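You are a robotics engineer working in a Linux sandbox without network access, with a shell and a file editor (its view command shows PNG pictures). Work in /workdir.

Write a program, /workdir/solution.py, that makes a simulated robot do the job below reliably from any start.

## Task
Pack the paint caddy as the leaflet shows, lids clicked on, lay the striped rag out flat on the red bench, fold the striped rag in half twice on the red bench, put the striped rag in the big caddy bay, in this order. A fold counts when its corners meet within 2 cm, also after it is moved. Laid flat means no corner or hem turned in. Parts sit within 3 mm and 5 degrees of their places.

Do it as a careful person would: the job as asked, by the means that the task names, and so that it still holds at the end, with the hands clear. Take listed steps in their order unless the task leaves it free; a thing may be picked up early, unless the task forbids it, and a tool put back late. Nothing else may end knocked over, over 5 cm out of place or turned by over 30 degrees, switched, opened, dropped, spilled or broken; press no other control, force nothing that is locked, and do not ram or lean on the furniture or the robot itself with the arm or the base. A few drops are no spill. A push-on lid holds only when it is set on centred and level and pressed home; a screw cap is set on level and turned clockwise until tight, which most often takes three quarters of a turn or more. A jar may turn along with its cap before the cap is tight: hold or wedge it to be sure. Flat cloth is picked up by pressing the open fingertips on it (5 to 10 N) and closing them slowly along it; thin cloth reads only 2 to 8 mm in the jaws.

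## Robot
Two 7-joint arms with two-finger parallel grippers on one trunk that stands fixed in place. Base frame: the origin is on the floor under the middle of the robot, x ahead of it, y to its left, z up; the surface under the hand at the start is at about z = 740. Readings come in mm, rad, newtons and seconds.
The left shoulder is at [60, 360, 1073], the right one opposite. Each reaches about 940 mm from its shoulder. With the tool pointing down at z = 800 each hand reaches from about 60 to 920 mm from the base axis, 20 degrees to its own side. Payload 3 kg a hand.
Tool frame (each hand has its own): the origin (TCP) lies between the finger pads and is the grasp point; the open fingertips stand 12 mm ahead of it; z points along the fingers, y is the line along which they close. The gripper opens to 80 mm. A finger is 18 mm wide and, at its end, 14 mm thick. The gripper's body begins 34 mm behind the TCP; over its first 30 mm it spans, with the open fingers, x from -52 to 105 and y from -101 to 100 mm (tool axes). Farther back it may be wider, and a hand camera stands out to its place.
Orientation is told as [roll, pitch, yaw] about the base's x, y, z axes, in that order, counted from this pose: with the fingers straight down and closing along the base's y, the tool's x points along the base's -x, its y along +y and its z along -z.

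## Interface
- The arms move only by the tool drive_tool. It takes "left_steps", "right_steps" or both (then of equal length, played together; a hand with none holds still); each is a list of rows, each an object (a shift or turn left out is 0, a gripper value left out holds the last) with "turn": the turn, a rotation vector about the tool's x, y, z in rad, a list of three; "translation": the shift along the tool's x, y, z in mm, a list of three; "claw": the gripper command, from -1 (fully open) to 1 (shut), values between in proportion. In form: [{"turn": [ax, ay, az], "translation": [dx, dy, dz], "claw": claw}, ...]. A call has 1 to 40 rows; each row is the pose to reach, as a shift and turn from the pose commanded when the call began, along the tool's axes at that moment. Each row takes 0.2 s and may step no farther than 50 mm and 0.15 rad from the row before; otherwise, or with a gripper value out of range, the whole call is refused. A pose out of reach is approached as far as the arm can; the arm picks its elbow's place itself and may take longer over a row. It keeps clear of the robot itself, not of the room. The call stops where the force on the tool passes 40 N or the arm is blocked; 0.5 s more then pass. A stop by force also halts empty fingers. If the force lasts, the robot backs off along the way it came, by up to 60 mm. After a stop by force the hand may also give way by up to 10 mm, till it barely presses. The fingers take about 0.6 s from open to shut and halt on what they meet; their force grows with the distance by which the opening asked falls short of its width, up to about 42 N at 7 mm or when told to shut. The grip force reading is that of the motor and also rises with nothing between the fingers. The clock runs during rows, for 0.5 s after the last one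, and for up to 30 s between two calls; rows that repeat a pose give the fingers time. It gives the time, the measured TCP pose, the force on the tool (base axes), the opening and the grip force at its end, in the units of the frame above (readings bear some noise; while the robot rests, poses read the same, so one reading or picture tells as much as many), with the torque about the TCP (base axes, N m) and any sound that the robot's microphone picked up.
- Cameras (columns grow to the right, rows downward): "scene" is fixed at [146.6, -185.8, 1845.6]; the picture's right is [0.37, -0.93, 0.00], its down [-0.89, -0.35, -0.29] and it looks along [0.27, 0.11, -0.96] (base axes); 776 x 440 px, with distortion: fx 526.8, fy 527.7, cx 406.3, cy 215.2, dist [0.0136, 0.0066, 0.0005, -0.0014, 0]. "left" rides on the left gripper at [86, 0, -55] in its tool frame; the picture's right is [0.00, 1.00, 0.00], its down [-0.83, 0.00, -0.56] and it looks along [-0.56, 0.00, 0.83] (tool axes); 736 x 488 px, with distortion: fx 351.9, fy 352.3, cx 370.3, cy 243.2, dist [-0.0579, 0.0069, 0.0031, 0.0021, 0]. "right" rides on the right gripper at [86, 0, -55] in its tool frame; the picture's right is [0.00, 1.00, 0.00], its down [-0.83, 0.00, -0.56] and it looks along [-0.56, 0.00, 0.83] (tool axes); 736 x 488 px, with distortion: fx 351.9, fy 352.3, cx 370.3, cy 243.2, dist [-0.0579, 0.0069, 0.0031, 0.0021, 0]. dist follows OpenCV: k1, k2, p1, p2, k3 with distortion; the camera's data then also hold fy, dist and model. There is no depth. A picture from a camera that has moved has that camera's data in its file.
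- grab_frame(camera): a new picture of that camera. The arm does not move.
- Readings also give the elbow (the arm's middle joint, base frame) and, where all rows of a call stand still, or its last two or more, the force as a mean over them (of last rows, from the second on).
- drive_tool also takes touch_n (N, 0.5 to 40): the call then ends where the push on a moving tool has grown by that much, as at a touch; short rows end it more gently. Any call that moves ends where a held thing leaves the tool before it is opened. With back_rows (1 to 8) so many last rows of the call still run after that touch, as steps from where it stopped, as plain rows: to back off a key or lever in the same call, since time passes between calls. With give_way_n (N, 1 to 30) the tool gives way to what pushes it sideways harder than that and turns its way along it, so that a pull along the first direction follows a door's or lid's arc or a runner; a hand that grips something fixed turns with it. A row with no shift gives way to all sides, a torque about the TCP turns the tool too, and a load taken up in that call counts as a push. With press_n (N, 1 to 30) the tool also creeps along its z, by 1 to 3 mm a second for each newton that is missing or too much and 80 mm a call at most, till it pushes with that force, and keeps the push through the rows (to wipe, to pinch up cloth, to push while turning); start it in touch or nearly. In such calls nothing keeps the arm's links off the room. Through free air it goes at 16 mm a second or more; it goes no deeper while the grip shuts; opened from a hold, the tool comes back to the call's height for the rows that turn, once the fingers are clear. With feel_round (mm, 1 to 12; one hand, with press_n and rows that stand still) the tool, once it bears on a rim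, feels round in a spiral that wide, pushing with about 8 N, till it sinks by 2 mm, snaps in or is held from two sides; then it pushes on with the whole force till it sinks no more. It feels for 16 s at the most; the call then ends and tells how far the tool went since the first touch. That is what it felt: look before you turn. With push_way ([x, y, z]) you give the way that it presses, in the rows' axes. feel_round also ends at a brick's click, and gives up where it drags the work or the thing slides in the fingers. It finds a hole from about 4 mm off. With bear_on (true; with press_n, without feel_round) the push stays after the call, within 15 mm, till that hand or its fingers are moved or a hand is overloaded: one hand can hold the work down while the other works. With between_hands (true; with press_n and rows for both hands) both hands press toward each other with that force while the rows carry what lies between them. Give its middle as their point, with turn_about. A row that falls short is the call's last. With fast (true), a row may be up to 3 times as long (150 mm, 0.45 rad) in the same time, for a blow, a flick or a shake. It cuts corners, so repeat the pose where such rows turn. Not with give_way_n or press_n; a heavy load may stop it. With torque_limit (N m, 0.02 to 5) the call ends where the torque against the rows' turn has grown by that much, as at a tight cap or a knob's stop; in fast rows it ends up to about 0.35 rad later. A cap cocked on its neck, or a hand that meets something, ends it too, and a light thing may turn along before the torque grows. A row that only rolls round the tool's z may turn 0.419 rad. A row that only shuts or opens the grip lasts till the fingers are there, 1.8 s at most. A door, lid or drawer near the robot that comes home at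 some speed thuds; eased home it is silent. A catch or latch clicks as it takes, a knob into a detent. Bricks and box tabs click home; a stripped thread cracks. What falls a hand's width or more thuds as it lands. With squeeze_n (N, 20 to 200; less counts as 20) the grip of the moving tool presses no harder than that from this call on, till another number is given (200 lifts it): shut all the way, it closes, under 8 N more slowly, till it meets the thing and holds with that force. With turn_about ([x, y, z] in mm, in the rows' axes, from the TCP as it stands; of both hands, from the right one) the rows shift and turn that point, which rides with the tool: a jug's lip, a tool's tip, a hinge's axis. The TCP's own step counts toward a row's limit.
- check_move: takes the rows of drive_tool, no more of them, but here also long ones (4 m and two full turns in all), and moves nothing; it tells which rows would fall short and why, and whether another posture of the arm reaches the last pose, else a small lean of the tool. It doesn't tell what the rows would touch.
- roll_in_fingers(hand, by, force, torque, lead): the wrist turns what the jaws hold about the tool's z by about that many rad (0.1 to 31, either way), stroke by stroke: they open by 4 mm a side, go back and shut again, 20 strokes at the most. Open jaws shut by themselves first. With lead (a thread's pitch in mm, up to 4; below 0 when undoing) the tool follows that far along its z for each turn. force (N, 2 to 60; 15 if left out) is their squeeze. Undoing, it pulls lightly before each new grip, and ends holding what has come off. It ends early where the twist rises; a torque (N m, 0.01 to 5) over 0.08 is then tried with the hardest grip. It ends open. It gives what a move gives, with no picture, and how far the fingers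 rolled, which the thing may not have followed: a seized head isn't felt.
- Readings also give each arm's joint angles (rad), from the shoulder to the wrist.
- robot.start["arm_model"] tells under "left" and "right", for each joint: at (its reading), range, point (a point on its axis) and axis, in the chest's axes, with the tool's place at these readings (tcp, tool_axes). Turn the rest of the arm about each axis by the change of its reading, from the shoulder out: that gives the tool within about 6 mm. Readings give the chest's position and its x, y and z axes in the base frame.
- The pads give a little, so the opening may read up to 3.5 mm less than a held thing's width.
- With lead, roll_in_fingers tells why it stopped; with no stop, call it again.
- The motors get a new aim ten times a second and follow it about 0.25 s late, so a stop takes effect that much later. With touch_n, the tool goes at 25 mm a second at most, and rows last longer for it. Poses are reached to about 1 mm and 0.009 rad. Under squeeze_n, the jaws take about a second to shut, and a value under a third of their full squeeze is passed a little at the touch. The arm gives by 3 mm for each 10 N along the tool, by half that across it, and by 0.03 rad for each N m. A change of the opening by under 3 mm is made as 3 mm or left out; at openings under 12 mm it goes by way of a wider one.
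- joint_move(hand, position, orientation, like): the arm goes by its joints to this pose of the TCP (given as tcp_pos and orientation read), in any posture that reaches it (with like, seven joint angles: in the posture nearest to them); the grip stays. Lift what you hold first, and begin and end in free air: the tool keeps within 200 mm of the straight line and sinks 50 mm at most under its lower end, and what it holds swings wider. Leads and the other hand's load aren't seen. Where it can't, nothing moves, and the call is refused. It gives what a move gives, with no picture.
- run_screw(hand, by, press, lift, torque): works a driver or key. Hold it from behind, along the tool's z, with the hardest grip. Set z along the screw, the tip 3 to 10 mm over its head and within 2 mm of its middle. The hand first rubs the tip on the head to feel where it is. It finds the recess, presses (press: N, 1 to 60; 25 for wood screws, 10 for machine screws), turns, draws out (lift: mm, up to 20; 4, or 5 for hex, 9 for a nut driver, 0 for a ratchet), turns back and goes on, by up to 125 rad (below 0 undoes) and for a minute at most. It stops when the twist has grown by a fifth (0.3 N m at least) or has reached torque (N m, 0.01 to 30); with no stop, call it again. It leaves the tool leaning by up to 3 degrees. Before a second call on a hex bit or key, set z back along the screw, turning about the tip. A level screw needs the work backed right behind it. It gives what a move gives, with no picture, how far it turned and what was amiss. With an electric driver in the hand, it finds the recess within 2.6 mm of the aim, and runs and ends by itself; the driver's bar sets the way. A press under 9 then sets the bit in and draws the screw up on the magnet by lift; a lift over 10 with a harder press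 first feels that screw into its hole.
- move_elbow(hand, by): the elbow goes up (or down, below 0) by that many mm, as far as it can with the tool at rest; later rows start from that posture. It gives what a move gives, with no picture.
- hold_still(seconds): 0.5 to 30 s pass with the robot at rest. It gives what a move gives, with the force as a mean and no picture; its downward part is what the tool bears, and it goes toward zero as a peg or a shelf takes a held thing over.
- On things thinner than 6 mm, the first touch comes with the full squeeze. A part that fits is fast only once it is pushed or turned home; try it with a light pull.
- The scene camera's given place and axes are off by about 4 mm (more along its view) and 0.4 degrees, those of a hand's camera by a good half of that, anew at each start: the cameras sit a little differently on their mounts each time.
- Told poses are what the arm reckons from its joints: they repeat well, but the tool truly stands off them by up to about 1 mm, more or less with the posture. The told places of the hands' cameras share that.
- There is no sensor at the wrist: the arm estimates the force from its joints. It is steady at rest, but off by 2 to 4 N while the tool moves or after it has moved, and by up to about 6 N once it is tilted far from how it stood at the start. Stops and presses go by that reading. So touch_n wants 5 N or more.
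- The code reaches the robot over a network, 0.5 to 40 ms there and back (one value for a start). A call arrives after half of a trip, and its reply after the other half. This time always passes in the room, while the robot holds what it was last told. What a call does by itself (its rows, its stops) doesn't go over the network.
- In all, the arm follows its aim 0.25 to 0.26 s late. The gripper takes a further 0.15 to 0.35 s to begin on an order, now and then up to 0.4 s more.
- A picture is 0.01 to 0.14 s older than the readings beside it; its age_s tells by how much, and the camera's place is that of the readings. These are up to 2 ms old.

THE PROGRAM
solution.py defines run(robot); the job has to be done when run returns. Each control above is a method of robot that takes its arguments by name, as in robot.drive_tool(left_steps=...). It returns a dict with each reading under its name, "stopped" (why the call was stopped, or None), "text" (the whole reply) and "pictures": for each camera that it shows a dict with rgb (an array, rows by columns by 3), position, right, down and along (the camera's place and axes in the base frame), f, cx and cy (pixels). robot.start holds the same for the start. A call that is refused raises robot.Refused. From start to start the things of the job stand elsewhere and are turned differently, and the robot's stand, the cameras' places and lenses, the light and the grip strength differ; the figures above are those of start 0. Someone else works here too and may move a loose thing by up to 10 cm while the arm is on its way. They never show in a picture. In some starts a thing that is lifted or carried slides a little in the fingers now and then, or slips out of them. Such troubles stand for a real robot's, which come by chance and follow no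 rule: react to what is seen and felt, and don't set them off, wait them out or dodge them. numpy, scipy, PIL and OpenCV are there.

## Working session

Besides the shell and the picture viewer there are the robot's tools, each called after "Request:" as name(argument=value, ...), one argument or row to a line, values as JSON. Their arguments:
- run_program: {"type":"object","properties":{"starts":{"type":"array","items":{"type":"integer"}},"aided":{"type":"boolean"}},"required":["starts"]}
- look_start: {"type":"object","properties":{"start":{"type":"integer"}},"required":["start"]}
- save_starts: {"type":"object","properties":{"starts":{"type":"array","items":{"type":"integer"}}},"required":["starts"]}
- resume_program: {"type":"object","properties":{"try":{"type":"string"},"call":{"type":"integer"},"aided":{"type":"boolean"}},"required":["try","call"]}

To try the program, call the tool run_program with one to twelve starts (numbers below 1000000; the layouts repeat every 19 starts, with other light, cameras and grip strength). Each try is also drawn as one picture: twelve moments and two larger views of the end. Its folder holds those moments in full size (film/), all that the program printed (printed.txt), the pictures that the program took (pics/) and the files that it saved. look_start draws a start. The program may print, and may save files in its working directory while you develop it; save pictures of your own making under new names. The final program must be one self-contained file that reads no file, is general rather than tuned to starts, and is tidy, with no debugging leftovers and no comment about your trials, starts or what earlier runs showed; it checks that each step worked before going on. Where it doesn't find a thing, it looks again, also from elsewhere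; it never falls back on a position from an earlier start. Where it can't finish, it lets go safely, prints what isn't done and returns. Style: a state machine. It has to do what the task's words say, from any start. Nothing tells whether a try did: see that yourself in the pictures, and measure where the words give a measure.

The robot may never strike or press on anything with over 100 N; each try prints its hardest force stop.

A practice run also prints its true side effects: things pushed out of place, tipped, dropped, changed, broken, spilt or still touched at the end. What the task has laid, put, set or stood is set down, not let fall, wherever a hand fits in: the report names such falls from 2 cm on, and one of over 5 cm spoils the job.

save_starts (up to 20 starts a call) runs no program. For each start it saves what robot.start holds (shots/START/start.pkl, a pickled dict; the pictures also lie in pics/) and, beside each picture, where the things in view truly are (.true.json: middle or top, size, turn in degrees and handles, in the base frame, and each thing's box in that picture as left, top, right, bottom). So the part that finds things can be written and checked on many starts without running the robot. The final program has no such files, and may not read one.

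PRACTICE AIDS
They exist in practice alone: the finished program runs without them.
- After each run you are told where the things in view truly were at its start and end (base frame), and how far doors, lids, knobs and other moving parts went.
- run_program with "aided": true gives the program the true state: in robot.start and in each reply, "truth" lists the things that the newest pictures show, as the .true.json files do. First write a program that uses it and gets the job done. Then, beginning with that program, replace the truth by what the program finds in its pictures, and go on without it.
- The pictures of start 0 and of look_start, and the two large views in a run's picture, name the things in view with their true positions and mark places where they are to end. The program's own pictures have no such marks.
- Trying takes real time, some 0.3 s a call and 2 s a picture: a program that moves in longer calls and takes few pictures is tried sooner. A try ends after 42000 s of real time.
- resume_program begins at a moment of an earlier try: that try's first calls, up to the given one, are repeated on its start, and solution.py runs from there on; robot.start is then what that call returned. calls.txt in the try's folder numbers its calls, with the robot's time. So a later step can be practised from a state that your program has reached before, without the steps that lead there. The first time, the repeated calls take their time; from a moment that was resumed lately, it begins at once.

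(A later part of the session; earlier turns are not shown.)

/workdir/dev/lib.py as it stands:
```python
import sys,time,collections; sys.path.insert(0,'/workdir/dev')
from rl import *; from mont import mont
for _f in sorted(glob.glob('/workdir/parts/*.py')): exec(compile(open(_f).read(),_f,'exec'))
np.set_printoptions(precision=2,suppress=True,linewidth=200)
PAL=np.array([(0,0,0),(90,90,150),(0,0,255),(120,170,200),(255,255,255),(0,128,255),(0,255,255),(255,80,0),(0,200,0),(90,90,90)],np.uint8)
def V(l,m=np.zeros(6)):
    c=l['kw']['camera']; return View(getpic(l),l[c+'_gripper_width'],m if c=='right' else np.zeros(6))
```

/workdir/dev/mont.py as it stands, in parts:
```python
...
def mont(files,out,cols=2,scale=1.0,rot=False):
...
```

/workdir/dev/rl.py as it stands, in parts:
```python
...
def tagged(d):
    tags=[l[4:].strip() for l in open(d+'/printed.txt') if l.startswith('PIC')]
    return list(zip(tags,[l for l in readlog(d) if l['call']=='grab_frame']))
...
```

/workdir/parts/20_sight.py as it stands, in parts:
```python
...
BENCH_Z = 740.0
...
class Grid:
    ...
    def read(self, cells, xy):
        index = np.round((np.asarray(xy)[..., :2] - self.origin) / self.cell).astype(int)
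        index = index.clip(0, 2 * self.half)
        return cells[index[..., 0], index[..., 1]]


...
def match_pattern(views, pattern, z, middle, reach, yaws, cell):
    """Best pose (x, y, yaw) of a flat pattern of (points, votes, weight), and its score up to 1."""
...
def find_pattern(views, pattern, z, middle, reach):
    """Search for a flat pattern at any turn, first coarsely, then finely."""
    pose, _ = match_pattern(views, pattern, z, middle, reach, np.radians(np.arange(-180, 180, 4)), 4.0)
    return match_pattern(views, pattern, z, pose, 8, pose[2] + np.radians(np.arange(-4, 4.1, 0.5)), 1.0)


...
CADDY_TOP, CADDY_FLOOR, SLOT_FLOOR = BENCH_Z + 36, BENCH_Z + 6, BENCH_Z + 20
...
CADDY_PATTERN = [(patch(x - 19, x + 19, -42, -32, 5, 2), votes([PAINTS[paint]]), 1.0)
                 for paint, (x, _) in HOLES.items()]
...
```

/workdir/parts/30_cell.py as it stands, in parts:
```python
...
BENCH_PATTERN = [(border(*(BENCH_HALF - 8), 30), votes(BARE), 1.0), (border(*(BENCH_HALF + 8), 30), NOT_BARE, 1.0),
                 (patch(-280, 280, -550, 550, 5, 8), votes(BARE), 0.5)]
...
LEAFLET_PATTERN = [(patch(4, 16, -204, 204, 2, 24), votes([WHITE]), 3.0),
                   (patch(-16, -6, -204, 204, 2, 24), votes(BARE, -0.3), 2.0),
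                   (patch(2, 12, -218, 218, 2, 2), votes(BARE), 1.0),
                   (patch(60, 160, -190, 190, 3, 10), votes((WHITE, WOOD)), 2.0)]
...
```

```bash
cd /workdir && sed -n 1,300p parts/40_pack.py
```

```text
# ---------------------------------------------------------------- packing the caddy

PARTS = [(kind, paint) for kind in SIZES for paint in PAINTS] + [("brush", None)]
GRIP_POINT = {"pot": np.array([0, 0, 16.0]), "lid": np.array([0, 0, 6.5]), "brush": np.array([-22, 0, 7.5])}
GRIP_WIDTH = {"pot": 52.0, "lid": 58.0, "brush": 16.0}
OPEN_WIDTH = {"pot": JAW, "lid": JAW, "brush": 44.0}
LEANS = (0.0, 0.1, -0.1, 0.2, -0.2, 0.3, -0.3, 0.4, -0.4, 0.5)
SPIRAL = [(0, 0), (0, 0), (1.8, 0), (-1.8, 0), (0, 1.8), (0, -1.8), (3.5, 0), (-3.5, 0)]


def title(name):
    return " ".join(word for word in name[::-1] if word)


def tool_for(load, middle, yaw, axis=UP):
    """The tool's pose that brings a held thing's middle to a place, and its axis to a direction."""
    axes = attitude(yaw)
    now = axes @ load.axes[:, 2]
    axes = turned(unit(np.cross(now, axis)) * math.acos(np.clip(now @ axis, -1, 1))) @ axes
    return middle - axes @ load.middle, axes


def on_its_side(kind, paint, middle, yaw):
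    return Thing(kind, paint, middle, turned(UP * yaw) @ turned([0, math.pi / 2, 0]))


class Packer:
    """The states that put pots, lids and brush into the caddy, in the leaflet's order."""

    def __init__(self, site):
        self.site, self.arms = site, site.arms
        self.name = self.hand = self.load = None
        self.surveys = 0
        self.doubtful = set()
        self.tried = []

    # -- finding things

    def spot(self, view, name, middle, reach):
        """A thing that stands as it should, near this place in a picture."""
        kind, paint = name
        if kind == "brush":
            z = self.site.ground(middle) if reach < 200 else BENCH_Z
            pose, score = find_pattern([view], BRUSH_PATTERN, z + 14, middle, reach)
            pose = fit_edges(view, pose, BRUSH_EDGES + [0, 0, z + 8, 0, 0])[0]
            return Thing(kind, paint, at(pose, z + 8), turned(UP * pose[2])) if score > 0.5 else None
        best, top = None, 0.0
        for xy in paint_spots(view, paint, BENCH_Z + 0.7 * SIZES[kind][1], middle, reach):
            if not self.site.on_bench(xy, -15):
                continue
            seed = view.project(at(xy, BENCH_Z + 0.7 * SIZES[kind][1]))
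            likeness = Likeness([view], Thing(kind, paint, view.onto(seed, BENCH_Z + 25)[0]), 70, 2.0)
            fits = {}
            for shape, (_, height) in SIZES.items():
                guess = view.onto(seed, self.site.ground(xy) + 0.7 * height)[0]
                guess = Thing(shape, paint, at(guess, self.site.ground(xy) + height / 2))
                fits[shape] = likeness.fit(guess, shifts(8, *LEVEL), 3)
            thing, score = fits[kind]
            quality = likeness.quality(thing)
            if score >= max(fit[1] for fit in fits.values()) and quality > max(top, 0.5 if kind == "pot" else 0.62):
                best, top = thing.snapped(view, shifts(1, *LEVEL))[0], quality
        return best

    def hide_packed(self, view):
        for name in self.site.packed:
            view.hide(self.site.goal(name).outline())
        for x, _ in HOLES.values():
            view.hide(placed(self.site.caddy, [at(xy, CADDY_TOP) for xy in patch(x - 25, x + 25, -48, -26, 2, 2)]))
        return view

    def survey(self):
        site, views = self.site, []
        site.things = {name: thing for name, thing in site.things.items() if name not in site.packed}
        missing = [name for name in PARTS if name not in site.packed]
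        furnished = False
        for _ in OVERVIEWS:
            pair = site.overview(self.surveys)
            views += pair
            if not furnished:
                furnished = site.find_furniture(pair)
            if furnished:
                for name in list(missing):
                    found = [(thing, view) for view in pair
                             if (thing := self.spot(self.hide_packed(view), name, site.bench, 700))]
                    if found:
                        site.things[name] = min(found, key=lambda f: norm(f[0].middle - f[1].place))[0]
                        missing.remove(name)
                if set(missing) <= self.doubtful:
                    break
            self.surveys += 1
        if not furnished:
            raise Setback("the bench, the caddy or the leaflet is not to be seen")
        self.doubtful |= set(missing)
        for name in missing:
            site.things.pop(name, None)
        site.map_bench(views)
        if "right" not in site.mounts:
            site.calibrate_camera("right")
        return State.CHOOSE

    def choose(self):
        site = self.site
        left = [name for name in PARTS if name not in site.packed]
        if not left:
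            return State.CHECK_CADDY
        step = [name for name in left if name[0] == left[0][0]]

        def order(name):
            if name in self.doubtful:
                return -1.0
            if 0.0 not in self.leans_at_goal(name):
                return 0.0
            return norm(site.things[name].middle - SHOULDER["right"])

        self.name = min(step, key=order)
        return State.SEARCH if self.name in self.doubtful else State.PICK

    def search(self):
        """Find a thing that was dropped or lost from sight, however it lies."""
        site, (kind, paint) = self.site, self.name
        views = [self.hide_packed(view) for view in site.overview(self.surveys)]
        self.surveys += 1
        others = [thing for name, thing in site.things.items() if name != self.name and name not in self.doubtful]
        seeds = []
        for view in views:
            for thing in others:
                view.hide(thing.outline())
            if kind == "brush":
                pose, score = find_pattern([view], BRUSH_PATTERN, BENCH_Z + 28, site.bench, 700)
                seeds.append((score, pose[:2]))
                continue
            for xy in paint_spots(view, paint, BENCH_Z + 28, site.bench, 700):
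                disc = Grid(xy, 32, 2.0).level(BENCH_Z + 28)
                if site.on_bench(xy, -5):
                    seeds.append((np.mean(view.classes_at(disc) == PAINTS[paint]), xy))
        for _, xy in sorted(seeds, key=lambda seed: -seed[0])[:2]:
            hand = min(HANDS, key=lambda h: abs(stretch(h, at(xy, BENCH_Z)) - 380))
            outward = bearing(xy - SHOULDER[hand][:2])
            views = [self.hide_packed(site.look_at(hand, at(xy, BENCH_Z + 28), 290, attitude(outward, pitch, roll)))
                     for pitch, roll in ((0.75, 0.5), (0.75, -0.5), (0.05, 0.0))]
            for view in views:
                for thing in others:
                    view.hide(thing.outline())
            thing = self.brush_as_it_lies(views, xy) if kind == "brush" else self.round_as_it_lies(views, xy)
            if thing:
                site.things[self.name] = thing
                self.doubtful.discard(self.name)
                goal = site.goal(self.name)
                if kind == "brush" and self.in_slot(thing):
                    return State.TRIM_BRUSH
                if kind == "pot" and norm(thing.middle - goal.middle) < 4 and thing.tilt < 0.1:
                    return self.packed()
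                return State.PICK
        raise Setback(f"the {title(self.name)} is not to be seen")

    def round_as_it_lies(self, views, xy):
        kind, paint = self.name
        (radius, height), ground = SIZES[kind], self.site.ground(xy)
        standing = Thing(kind, paint, at(xy, ground + height / 2))
        guesses = [standing] + [on_its_side(kind, paint, at(xy, ground + radius), k * math.pi / 4) for k in range(8)]
        if kind == "pot":
            guesses.append(standing.moved(np.zeros(3), [math.pi, 0, 0]))
        likeness = Likeness(views, standing, 85, 2.5)
        thing, _ = max((likeness.fit(guess, shifts(12, *np.eye(3)) + turns(0.3, *np.eye(3)), 3) for guess in guesses),
                       key=lambda fit: fit[1])
        likeness = Likeness(views, thing, 56, 1.2)
        thing, _ = likeness.fit(thing, shifts(3, *np.eye(3)) + turns(0.08, *np.eye(3)), 3)
        if likeness.quality(thing) < 0.55:
            return None
        axis = thing.axes[:, 2] * (-1 if kind == "lid" and thing.axes[2, 2] < 0 else 1)
        tilt = math.acos(np.clip(axis[2], -1, 1))
        resting = round(tilt / (math.pi / 2)) * math.pi / 2
        tilt = resting if abs(tilt - resting) < 0.15 else tilt
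        return Thing(kind, paint, thing.middle, turned(UP * bearing(axis)) @ turned([0, tilt, 0]))

    @staticmethod
    def brush_as_it_lies(views, xy):
        def score(change):
            trial = thing.moved(change[:3], change[3:])
            return sum(weight * table[view.classes_at(trial.middle + np.column_stack(
                [points, np.full(len(points), 6.0)]) @ trial.axes.T)].mean()
                       for view in views for points, table, weight in BRUSH_PATTERN)

        (pose, _), z = max(((find_pattern(views, BRUSH_PATTERN, z + 6, xy, 60), z)
                            for z in BENCH_Z + np.arange(8, 90, 12)), key=lambda found: found[0][1])
        thing = Thing("brush", None, at(pose, z), turned(UP * pose[2]))
        change, top = climb(score, np.zeros(6), shifts(6, *np.eye(3)) + turns(0.12, UP, thing.axes[:, 1]), 4)
        whole = len(views) * sum(weight for _, _, weight in BRUSH_PATTERN)
        return thing.moved(change[:3], change[3:]) if top > 0.45 * whole else None

    def in_slot(self, brush):
        goal = self.site.goal(brush.name)
        off = (brush.middle - goal.middle) @ goal.axes
        return abs(off[1]) < 9 and abs(off[2]) < 6 and brush.axes[:, 0] @ goal.axes[:, 0] > 0.985

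    # -- planning grips

    def leans_at_goal(self, name):
        """The leans of the right hand with which it can put a thing in its place."""
        goal = self.site.goal(name)
        place = goal.middle + goal.axes @ GRIP_POINT[name[0]]
        leans = [lean for lean in LEANS if all(
            in_reach("right", place + UP * rise, attitude(self.site.caddy[2], lean)) for rise in (0, 40, 90))]
        return [lean for lean in leans if abs(lean - leans[0]) < 0.11]

    def best_grip(self, hand, thing, leans, spare=0.0):
        """The clearest pose in which a hand can take a thing, leaning by one of these angles."""
        points = self.site.obstacles(thing.name)
        points = np.vstack([points[np.linalg.norm((points - thing.middle)[:, :2], axis=1) < 260], np.zeros(3)])
        opening, best, top = OPEN_WIDTH[thing.kind], None, -np.inf
        spins = (0.0,) if thing.kind == "brush" else np.arange(32) * math.pi / 16
        for lean in leans:
            for spin in spins:
                axes = thing.axes @ attitude(spin, lean)
                place = thing.middle + thing.axes @ (GRIP_POINT[thing.kind] * (abs(lean) < 1))
                rise = self.site.ground(thing.middle) + 2 - lowest_of_hand(place, axes, opening)
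                if thing.middle[2] > self.site.ground(thing.middle) and rise > 0:
                    place = place + UP * rise
                if axes[2, 2] > -0.45 or rise > 9 and thing.middle[2] > self.site.ground(thing.middle):
                    continue
                if not (in_reach(hand, place, axes, spare) and in_reach(hand, place + 90 * UP, axes)):
                    continue
                room = clearance(place, axes, opening, points)
                merit = min(room, 12) - 30 * abs(lean) - 3 * abs(angles(hand, place, axes)[0][0])
                merit -= 8 * sum(h == hand and norm(p - place) < 25 and norm(turn_between(a, axes)) < 0.4
                                 for h, p, a in self.tried)
                if merit > top and (room > 0 or thing.tilt < 0.7 or abs(lean) > 1):
                    best, top = (place, axes), merit
        return best

    def plan(self, thing):
        """Which hand takes a thing and how, and whether it can go straight to its place from there."""
        failures = sum(hand == "right" and norm(place - thing.middle) < 45 for hand, place, _ in self.tried)
        nearer = sorted(HANDS, key=lambda hand: stretch(hand, thing.middle))
        if thing.tilt < 0.7 and thing.middle[1] < 260 and (failures < 2 or nearer[0] == "right"):
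            grip = self.best_grip("right", thing, self.leans_at_goal(thing.name), 15)
            if grip:
                return "right", grip, True
        reverse = Thing(thing.kind, thing.paint, thing.middle - 44 * thing.axes[:, 0], thing.axes @ turned(UP * math.pi))
        ways = [(thing, LEANS), (thing, (-0.55, -0.65)), (thing, (-1.57, -1.3, -1.1, -2.1, -2.5, -2.6))]
        for shape, leans in [(thing, LEANS), (reverse, LEANS)] if thing.kind == "brush" else ways:
            for hand in nearer:
                grip = self.best_grip(hand, shape, leans)
                if grip and (grip[1][2, 2] < -0.9 or self.arms.allows(hand, self.site.way(hand, *grip))):
                    return hand, grip, False
        raise Setback(f"the {title(thing.name)} is out of reach")

    # -- taking and carrying

    def pick(self):
        site, arms, name = self.site, self.arms, self.name
        kind = name[0]
        for _ in range(5):
            thing = site.things[name]
            hand, (place, axes), direct = self.plan(thing)
            rise = thing.outline()[:, 2].max() + 16 + TIP - place[2] + (45 if kind == "brush" else 0)
            self.tried.append((hand, place, axes))
            site.go(hand, place + UP * rise, axes, opening=OPEN_WIDTH[kind])
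            seen = self.see_again(hand, thing)
            if seen is None:
                self.tried.pop()
                self.look_around(hand, thing)
                continue
            site.things[name] = seen
            turn = seen.axes @ thing.axes.T
            place, axes = seen.middle + turn @ (place - thing.middle), turn @ axes
            arms.move(hand, at(place, seen.outline()[:, 2].max() + 4 + TIP), axes)
            if arms.move(hand, place, touch_n=9) and arms.place(hand)[2] > place[2] + 4:
                raise Setback(f"the fingers met something on their way to the {title(name)}")
            if not self.between_fingers(hand, seen):
                self.look_around(hand, seen)
                continue
            arms.jaws([hand], [GRIP_WIDTH[kind] + 4, max(GRIP_WIDTH[kind] - 10, 0)])
            self.hand, self.load = hand, seen.held(*arms.pose(hand))
            self.load.middle[1] -= (self.load.middle + self.load.axes @ GRIP_POINT[kind])[1]
            self.check_grip()
            self.tried.pop()
            del site.things[name]
            return {"pot": State.SEAT_POT, "lid": State.FIT_LID, "brush": State.LAY_BRUSH}[kind] if direct else State.SET_DOWN
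        raise Setback(f"the {title(name)} was not where it had been seen")

    def see_again(self, hand, thing):
        """The thing as a close picture shows it, if it still lies about where it did."""
        view = self.site.look(hand)
        if thing.kind == "brush":
            z, yaw = thing.middle[2], bearing(thing.axes[:, 0])
            pose, score = match_pattern([view], BRUSH_PATTERN, z + 6, thing.middle, 12,
                                        yaw + np.radians(np.arange(-5, 5.1, 0.5)), 1.0)
            if thing.tilt > 0.06:
                return thing if score > 0.2 else None
            pose, _, agreement = fit_edges(view, pose, BRUSH_EDGES + [0, 0, z, 0, 0])
            seen = Thing("brush", None, at(pose, z), turned(UP * pose[2]))
            return seen if score > 0.45 and agreement > 0.6 and norm(seen.middle - thing.middle) < 11 else None
        likeness = Likeness([view], thing, 62, 1.6)
        seen, _ = likeness.fit(thing, shifts(4, *LEVEL), 2)
        seen, agreement = seen.snapped(view, shifts(1, *LEVEL))
        sure = likeness.quality(seen) > 0.45 and agreement > 0.35
        return seen if sure and norm(seen.middle - thing.middle) < 14 else None
```

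```bash
cd /workdir && sed -n 300,570p parts/40_pack.py
```

```text
        return seen if sure and norm(seen.middle - thing.middle) < 14 else None

    def between_fingers(self, hand, thing):
        view = self.site.look(hand)
        if thing.kind == "brush":
            handle = thing.middle + np.outer(np.linspace(-70, -10, 12), thing.axes[:, 0]) + 5 * UP
            ferrule = view.classes_at(thing.middle + np.outer([29, 32, 35], thing.axes[:, 0]) + 7 * UP)
            return (view.classes_at(handle) == RED).mean() > 0.4 or (ferrule == WHITE).any() or fit_edges(
                view, np.array([*thing.middle[:2], bearing(thing.axes[:, 0])]),
                BRUSH_EDGES + [0, 0, thing.middle[2], 0, 0])[1][1] > 10
        seen, agreement = thing.snapped(view, shifts(1, *LEVEL))
        return agreement > 0.3 and norm(seen.middle - thing.middle) < 4.5

    def look_around(self, hand, thing):
        """Rise and look for a thing that is no longer where it was."""
        outward = bearing(thing.middle - SHOULDER[hand])
        view = self.site.look_at(hand, thing.middle + at(40 * heading(outward), 0), 370, attitude(outward, 0.2))
        seen = self.spot(self.hide_packed(view), thing.name, thing.middle, 150)
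        if seen is None:
            raise Setback(f"the {title(thing.name)} is no longer where it was")
        self.site.things[thing.name] = seen

    def holding(self):
        return self.load is not None and -5 < self.arms.width(self.hand) - GRIP_WIDTH[self.load.kind] < 5

    def check_grip(self):
        if not self.holding():
            raise Setback(f"the {title(self.name)} is not in the fingers")

    def see_load(self, view):
        """Note from a picture how a pot or lid sits in the fingers; it may have slid."""
        self.check_grip()
        place, axes = self.arms.pose(self.hand)
        thing = self.load.carried(place, axes)
        if thing.kind == "brush":
            return thing
        freedoms = shifts(1, *axes.T) + turns(0.02, axes[:, 1])
        seen, agreement = thing.snapped(view, freedoms)
        if agreement < 0.7:
            steps = shifts(4, axes[:, 0], axes[:, 2], view.axes[2]) + turns(0.1, axes[:, 1])
            rough, _ = Likeness([view], thing, 62, 1.5).fit(thing, steps, 3)
            guesses = [rough] + [thing.moved(*np.split(sign * 1.5 * step, 2)) for step in steps for sign in (-1, 1)]
            seen, agreement = max([(seen, agreement)] + [guess.snapped(view, freedoms) for guess in guesses],
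                                  key=lambda fit: fit[1])
        level, level_agreement = thing.snapped(view, shifts(1, *LEVEL))
        if level_agreement > agreement - 0.08:
            seen, agreement = level, level_agreement
        if agreement > 0.45:
            self.load = seen.held(place, axes)
        return self.load.carried(place, axes)

    def release(self, rise):
        place = self.arms.aim[self.hand][0]
        self.arms.jaws([self.hand], [min(self.arms.width(self.hand) + (8 if self.name[0] == "brush" else 20), JAW)])
        self.load = None
        self.arms.move(self.hand, place + UP * rise)

    def resting_poses(self):
        """Free places on the bench, the best first, where the held thing can be put for its next grip."""
        site, hand, load = self.site, self.hand, self.load
        grid, kind = site.grid, load.kind
        free = site.bare.copy()
        if hand == "left":
            seen = site.look("right").classes_at(grid.level(BENCH_Z))
            in_sight = ndimage.distance_transform_edt(ndimage.binary_closing(np.isin(seen, BARE))) * grid.cell
        else:
            in_sight = np.zeros(free.shape)
        for thing in site.things.values():
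            free[tuple(np.round((thing.outline()[:, :2] - grid.origin) / grid.cell).astype(int).T)] = False
        room = ndimage.distance_transform_edt(free & (site.beside_caddy(grid.xy) > 6)) * grid.cell
        spans = {h: stretch(h, grid.level(BENCH_Z + 20)) for h in HANDS}
        need = 125 if kind == "brush" else 42
        merit = np.minimum(room, need + 35) + 0.4 * np.minimum(in_sight, 40) - 0.05 * abs(spans["right"] - 450)
        for _, place, _ in self.tried:
            merit -= 30 * (np.linalg.norm(grid.xy - place[:2], axis=2) < 50)
        merit[(room < need) | (spans[hand] > WRIST_FAR + 30) | (site.beside_leaflet(grid.xy) < 110)] = -np.inf
        upright = load.axes[2, 2] < -0.7
        while merit.max() > -np.inf:
            xy = grid.xy[np.unravel_index(merit.argmax(), merit.shape)]
            merit[np.linalg.norm(grid.xy - xy, axis=2) < 25] = -np.inf
            for yaw in (0.0, -0.6, 0.6, -1.2, 1.2, -1.8, 1.8, -2.4, 2.4, 3.1):
                if upright:
                    height = BRUSH_THICK if kind == "brush" else SIZES[kind][1]
                    place, axes = tool_for(load, at(xy, BENCH_Z + height / 2), yaw)
                else:
                    axis = unit(at(attitude(yaw) @ load.axes[:, 2], 0))
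                    place, axes = tool_for(load, at(xy, BENCH_Z + SIZES[kind][0]), yaw, axis)
                if not (in_reach(hand, place, axes, 10) and in_reach(hand, place + 90 * UP, axes)
                        and clearance(place, axes, OPEN_WIDTH[kind], site.obstacles()) > 6):
                    continue
                thing = load.carried(place, axes)
                if upright:
                    if xy[1] < 250 and self.best_grip("right", thing, self.leans_at_goal(thing.name), 25):
                        yield place, axes
                    if kind != "brush":
                        break
                elif any(stretch(h, thing.middle) < 520 and thing.axes[:2, 2] @ unit(xy - SHOULDER[h][:2]) > 0.85
                         and self.best_grip(h, thing, (-0.55,), 25) for h in HANDS):
                    yield place, axes

    def set_down(self):
        """Put the held thing on the bench, where it can be gripped as its place in the caddy needs."""
        site, arms, hand = self.site, self.arms, self.hand
        for place, axes in self.resting_poses():
            self.tried.append((hand, place, axes))
            aim = self.load.carried(place, axes)
            site.go(hand, place + 22 * UP, axes, self.load)
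            self.see_load(site.look(hand))
            place, axes = tool_for(self.load, aim.middle, bearing(axes[:, 1]) - math.pi / 2, aim.axes[:, 2])
            if norm(turn_between(axes, arms.aim[hand][1])) > 0.03:
                arms.move(hand, place + 15 * UP, axes)
            touched = arms.move(hand, at(arms.aim[hand][0], place[2] - 12), touch_n=6)
            if touched and arms.place(hand)[2] < place[2] + 5:
                self.tried.pop()
                site.things[self.name] = aim
                self.release(aim.outline()[:, 2].max() + 15 + TIP - arms.place(hand)[2])
                return State.PICK
            raise Setback(f"the {title(self.name)} did not come to rest on the bench")
        raise Setback(f"there is no room to set the {title(self.name)} down")

    # -- putting things in their places

    def bring_over(self, rise, offset=(0, 0)):
        """Hold the thing this high over its place, as a close picture shows both; gives the pose that seats it."""
        site, arms = self.site, self.arms

        def seat():
            goal = site.goal(self.name)
            skew = bearing(FINGERS_DOWN @ self.load.axes[:, 0]) if self.name[0] == "brush" else 0.0
            return tool_for(self.load, goal.middle + goal.axes @ at(offset, 0), site.caddy[2] - skew)

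        for _ in range(4):
            place, axes = seat()
            if norm((place - arms.aim["right"][0])[:2]) > 8:
                site.go("right", place + UP * rise, axes, self.load)
            else:
                arms.travel({"right": [(at(arms.aim["right"][0], place[2] + rise), axes), (place + UP * rise, axes)]})
            view = site.look("right")
            if site.confirm_caddy(view, self.see_load(view)):
                return seat()
            self.find_caddy_again()
        raise Setback("the caddy is not where it had been seen")

    def find_caddy_again(self):
        site = self.site
        place = at(placed(site.caddy, (-20, -40)), BENCH_Z + 330)
        place[0] = np.clip(place[0], 430, 620)
        self.arms.travel({"right": self.arms.route("right", place, self.arms.aim["right"][1], BENCH_Z + 170)})
        view = site.look("right")
        pose, score = find_pattern([view], CADDY_PATTERN, CADDY_TOP, site.caddy, 160)
        if score < 0.4:
            raise Setback("the caddy is not to be seen")
        site.caddy = fit_edges(view, pose, CADDY_EDGES)[0]

    def lower(self, place, axes, start, touch):
        """Line up over a pose and go down till something is felt; tells how far above the pose that was."""
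        arms = self.arms
        for height in (start + 2, start):
            here, aim = arms.place("right"), arms.aim["right"][0]
            if height > start or norm((place - here)[:2]) > 0.7:
                arms.move("right", at(aim + place - here, place[2] + height), axes)
        arms.move("right", at(arms.aim["right"][0], place[2] - 8), touch_n=touch)
        self.check_grip()
        return arms.place("right")[2] - place[2]

    def seat_pot(self):
        for offset in SPIRAL:
            place, axes = self.bring_over(44, offset)
            if self.lower(place, axes, 35, 8) < 6:
                self.release(60)
                if not self.is_in_place(self.site.look("right"), self.name):
                    self.doubtful.add(self.name)
                    raise Setback(f"the {title(self.name)} does not show in its hole")
                return self.packed()
        raise Setback(f"the {title(self.name)} does not go into its hole")

    def fit_lid(self):
        arms = self.arms
        arms.heard = ""
        for offset in SPIRAL:
            place, axes = self.bring_over(24, offset)
            above = self.lower(place, axes, 16, 6)
            if above < -6:
                raise Setback(f"there is no pot under the {title(self.name)}")
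            for force in (16, 30) if above < 6.5 else ():
                if not self.clicked():
                    arms.jaws(["right"], [None] * 3, press_n=force)
            if self.clicked():
                state = self.packed()
                self.release(40)
                return state
        raise Setback(f"the {title(self.name)} does not click on")

    def clicked(self):
        return "snap" in self.arms.heard or "click" in self.arms.heard

    def lay_brush(self):
        """The fingers are wider than the slot, so they let go with their tips at its rim."""
        place, axes = self.bring_over(38)
        rim = CADDY_TOP + 0.5 - lowest_of_hand(place, axes, GRIP_WIDTH["brush"])
        self.lower(place + UP * (rim + 8), axes, 2, 6)
        self.release(50)
        return State.TRIM_BRUSH

    def trim_brush(self):
        """Measure how the brush lies in its slot, and slide it to its place under a fingertip."""
        site, arms = self.site, self.arms
        site.things.pop(self.name, None)
        self.doubtful.add(self.name)
        for _ in range(6):
            goal = site.goal(self.name)
            view = site.look_at("right", goal.middle + goal.axes @ (25, 15, 0), 270, attitude(site.caddy[2], 0.5))
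            if not site.confirm_caddy(view):
                self.find_caddy_again()
                continue
            pose, score = match_pattern([view], BRUSH_PATTERN, goal.middle[2] + 6, goal.middle, 36,
                                        site.caddy[2] + np.radians(np.arange(-8, 8.1, 0.5)), 1.0)
            pose, _, agreement = fit_edges(view, pose, BRUSH_EDGES + [0, 0, goal.middle[2], 0, 0])
            off, skew = within(site.caddy, pose[:2]) - SLOT_MIDDLE, wrap(pose[2] - site.caddy[2])
            if score < 0.6 or agreement < 0.4 or abs(off[1]) > 9:
                raise Setback("the brush does not lie in its slot")
            if norm(off) < 1.9 and abs(skew) < math.radians(2.5):
                return self.packed()
            lengthwise = abs(off[0]) > max(abs(off[1]), 40 * abs(skew))
            spot = 42.0 if lengthwise or abs(off[1] + 42 * skew) > 0.6 * abs(off[1] - 68 * skew) else -68.0
            shift = goal.axes @ ((-off[0], 0, 0) if lengthwise else (0, -off[1] - spot * skew, 0))
            axes = attitude(site.caddy[2], self.leans_at_goal(("lid", "green" if spot < 0 else "yellow"))[0])
            place = at(placed(pose, (spot, 0)), CADDY_TOP) - TIP * axes[:, 2]
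            site.go("right", place + 14 * UP, axes, opening=0)
            arms.move("right", place - 8 * UP, touch_n=5)
            arms.move("right", arms.aim["right"][0] + shift + 0.4 * unit(shift), speed=10, press_n=5)
            arms.move("right", arms.aim["right"][0] + 50 * UP)
        raise Setback("the brush does not come to its place")

    def is_in_place(self, view, name):
        goal = self.site.goal(name)
        seen, agreement = goal.snapped(view, shifts(1, *LEVEL), CADDY_TOP + 2)
        return agreement > 0.35 and norm(seen.middle - goal.middle) < 3.5

    def packed(self):
        self.site.packed.add(self.name)
        self.site.things.pop(self.name, None)
        self.doubtful.discard(self.name)
        self.tried.clear()
        return State.CHOOSE

    def check_caddy(self):
        site = self.site
        view = site.look_at("right", at(placed(site.caddy, (30, -60)), CADDY_TOP), 340, attitude(site.caddy[2], 0.45))
        if not site.confirm_caddy(view):
            raise Setback("the caddy has moved")
        amiss = {("lid", paint) for paint in PAINTS if not self.is_in_place(view, ("lid", paint))}
        if amiss:
            raise Setback("not seen in place: " + ", ".join(map(title, amiss)))
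        return State.READ_RAG

    def recover(self):
        """After a setback: put down what is still held, else rise clear and look at everything anew."""
        if self.holding():
            self.arms.move(self.hand, self.arms.aim[self.hand][0] + 25 * UP)
            return State.SET_DOWN
        if self.load is not None:
            self.doubtful.add(self.name)
            self.load = None
        self.site.retreat()
        return State.SURVEY
```

```bash
cd /workdir && cat > dev/t_survey.py <<'EOF'
exec(open('/workdir/dev/lib.py').read())
ims=[]
for s in (19,21,28,31,34,35):
    T=tagged(f'runs/004_start{s}')
    print(s,[t for t,_ in T[:4]])
    ls={l['kw']['camera']:l for t,l in T[:3]}
    pair=[V(ls['left']),V(ls['right'])]
    bench, score = match_pattern(pair, BENCH_PATTERN, BENCH_Z, (650, 0), 300,np.radians(np.arange(-16, 16.1, 1)), 5.0)
    leaflet, s2 = match_pattern(pair, LEAFLET_PATTERN, BENCH_Z, bench, 520, bench[2] + np.radians(np.arange(-40, 40.1, 2)), 4.0)
    caddy, s3 = find_pattern(pair[1:], CADDY_PATTERN, CADDY_TOP, bench, 520)
    print(bench,round(score,2),leaflet,round(s2,2),caddy,round(s3,2))
    print('   ',[(t['name'],t['centre']) for t in ls['left']['truth'] if any(k in t['name'] for k in('leaf','bench','caddy','yellow'))])
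    ims+= [v.rgb[::-1,::-1,::-1] for v in pair]
mont(ims[2:6],'view/a.png',2,1.0)
EOF
python3 dev/t_survey.py
```

```text
19 ['survey', 'survey', 'calib', 'calib']
[560. -65.   0.] 0.28 [ 680.   -333.      0.07] 0.65 [ 416. -350.    0.] 0.88Traceback (most recent call last):
  File "/workdir/dev/t_survey.py", line 12, in <module>
    print('   ',[(t['name'],t['centre']) for t in ls['left']['truth'] if any(k in t['name'] for k in('leaf','bench','caddy','yellow'))])
                            ~^^^^^^^^^^
KeyError: 'centre'
```

View /workdir/view/a.png

```text
The path /workdir/view/a.png does not exist. Please provide a valid path.
```

```bash
cd /workdir && sed -i "s/(t\['name'\],t\['centre'\])/(t['name'],t.get('centre') or {k:v for k,v in t.items() if k not in ('name','box')})/" dev/t_survey.py && python3 dev/t_survey.py
```

```text
19 ['survey', 'survey', 'calib', 'calib']
[560. -65.   0.] 0.28 [ 680.   -333.      0.07] 0.65 [ 416. -350.    0.] 0.88
    [('yellow sample pot', [537.0, 228.0, 771.0]), ('yellow pot lid', [326.0, 266.0, 747.0]), ('red bench', {'top': [570.0, -75.0, 740.0], 'size': [1230.0, 680.0], 'yaw': -90.0}), ('big caddy bay', {'top': [415.0, -281.0, 746.0], 'size': [184.0, 272.0], 'yaw': -90.0}), ('paint caddy', [415.0, -350.0, 758.0]), ('leaflet', [774.0, -325.0, 873.0])]
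21 ['survey', 'survey', 'calib', 'calib']
[620.  35.   0.] 0.38 [ 700.   -241.     -0.14] 0.51 [ 464. -249.    0.] 0.88
    [('yellow sample pot', [570.0, 288.0, 771.0]), ('yellow pot lid', [344.0, 529.0, 747.0]), ('red bench', {'top': [620.0, 25.0, 740.0], 'size': [1230.0, 680.0], 'yaw': -90.0}), ('big caddy bay', {'top': [465.0, -181.0, 746.0], 'size': [184.0, 272.0], 'yaw': -90.0}), ('paint caddy', [465.0, -250.0, 758.0]), ('leaflet', [796.0, -240.0, 873.0])]
28 ['survey', 'survey', 'calib', 'calib']
[660. -70.   0.] 0.32 [1024.  254.    0.] 0.28 [ 514. -349.    0.] 0.86
    [('yellow sample pot', [380.0, 408.0, 771.0]), ('yellow pot lid', [524.0, 443.0, 747.0]), ('red bench', {'top': [670.0, -75.0, 740.0], 'size': [1230.0, 680.0], 'yaw': -90.0}), ('big caddy bay', {'top': [515.0, -281.0, 746.0], 'size': [184.0, 272.0], 'yaw': -90.0}), ('paint caddy', [515.0, -350.0, 758.0]), ('leaflet', [778.0, -428.0, 873.0])]
31 ['survey', 'survey', 'calib', 'calib']
[ 660. -125.    0.] 0.3 [ 760.   -305.     -0.07] 0.5 [ 515.   -400.      0.01] 0.91
    [('yellow sample pot', [598.0, 116.0, 771.0]), ('yellow pot lid', [382.0, 168.0, 747.0]), ('red bench', {'top': [670.0, -125.0, 740.0], 'size': [1230.0, 680.0], 'yaw': -90.0}), ('big caddy bay', {'top': [515.0, -331.0, 746.0], 'size': [184.0, 272.0], 'yaw': -90.0}), ('paint caddy', [515.0, -400.0, 758.0]), ('leaflet', [852.0, -313.0, 873.0])]
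34 ['survey', 'survey', 'calib', 'calib']
[765.  85.   0.] 0.28 [ 841.   -259.      0.07] 0.58 [ 613.   -198.     -0.01] 0.92
    [('yellow sample pot', [487.0, 220.0, 771.0]), ('yellow pot lid', [469.0, 567.0, 747.0]), ('red bench', {'top': [770.0, 75.0, 740.0], 'size': [1230.0, 680.0], 'yaw': -90.0}), ('big caddy bay', {'top': [615.0, -131.0, 746.0], 'size': [184.0, 272.0], 'yaw': -90.0}), ('paint caddy', [615.0, -200.0, 758.0]), ('leaflet', [935.0, -250.0, 873.0])]
35 ['survey', 'survey', 'calib', 'calib']
[ 710. -120.    0.] 0.33 [ 790.   -404.     -0.17] 0.52 [ 566. -402.    0.] 0.9
    [('yellow sample pot', [514.0, 263.0, 771.0]), ('yellow pot lid', [624.0, 292.0, 747.0]), ('red bench', {'top': [720.0, -125.0, 740.0], 'size': [1230.0, 680.0], 'yaw': -90.0}), ('big caddy bay', {'top': [565.0, -331.0, 746.0], 'size': [184.0, 272.0], 'yaw': -90.0}), ('paint caddy', [565.0, -400.0, 758.0]), ('leaflet', [885.0, -395.0, 873.0])]
```

View /workdir/view/a.png

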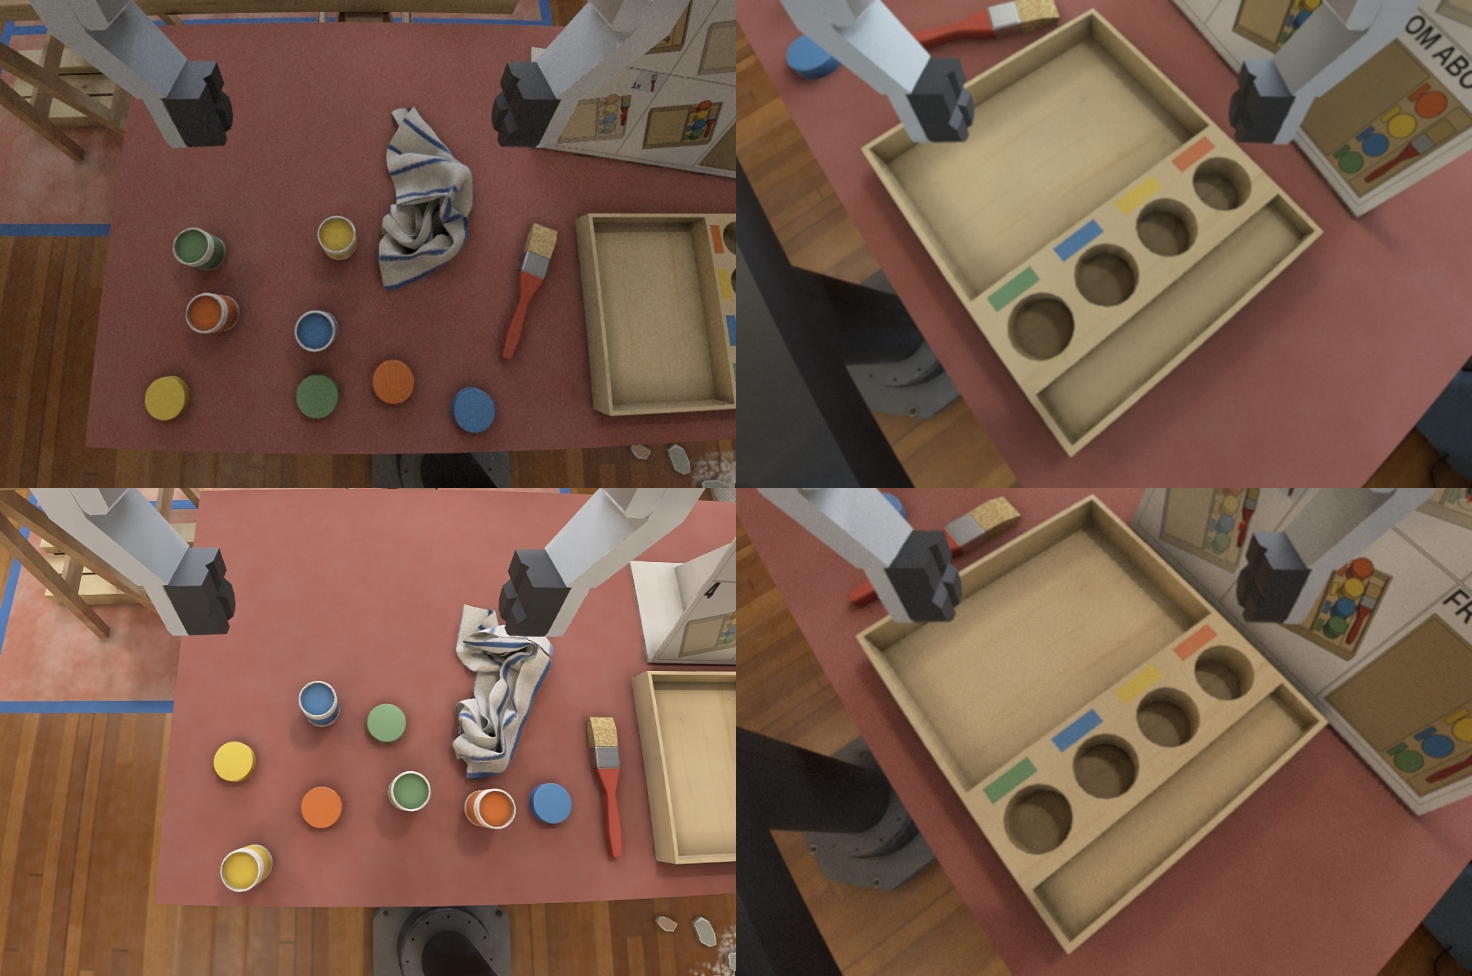

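```bash
cd /workdir && sed -i "s/T\[:3\]/T[:2]/; /print('   ',\[/d" dev/t_survey.py && cat >> dev/t_survey.py <<'EOF'
EOF
python3 - <<'EOF'
import re
s=open('/workdir/dev/t_survey.py').read()
s=s.replace("ims+= [v.rgb[::-1,::-1,::-1] for v in pair]","ims+= [pair[1].rgb[::-1,::-1,::-1], PAL[pair[1].classes][::-1,::-1], PAL[pair[0].classes][::-1,::-1]]").replace("mont(ims[2:6],'view/a.png',2,1.0)","mont(ims[3:12],'view/a.png',3,0.7)")
open('/workdir/dev/t_survey.py','w').write(s)
EOF
python3 dev/t_survey.py
```

```text
19 ['survey', 'survey', 'calib', 'calib']
[560. -90.   0.] 0.34 [ 680.   -310.      0.03] 0.67 [ 414. -351.    0.] 0.92
21 ['survey', 'survey', 'calib', 'calib']
[620.  25.   0.] 0.43 [ 704.   -243.     -0.14] 0.58 [ 467. -250.    0.] 0.94
28 ['survey', 'survey', 'calib', 'calib']
[660. -90.   0.] 0.38 [ 812.   -414.      0.03] 0.39 [ 514. -351.    0.] 0.82
31 ['survey', 'survey', 'calib', 'calib']
[ 660. -140.    0.] 0.4 [ 760.   -304.     -0.07] 0.66 [ 515. -401.    0.] 0.91
34 ['survey', 'survey', 'calib', 'calib']
[760.  75.   0.] 0.34 [ 844.   -261.      0.07] 0.66 [ 614.   -197.     -0.01] 0.84
35 ['survey', 'survey', 'calib', 'calib']
[ 710. -140.    0.] 0.4 [ 798.   -360.     -0.17] 0.62 [ 564. -402.    0.] 0.86
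```

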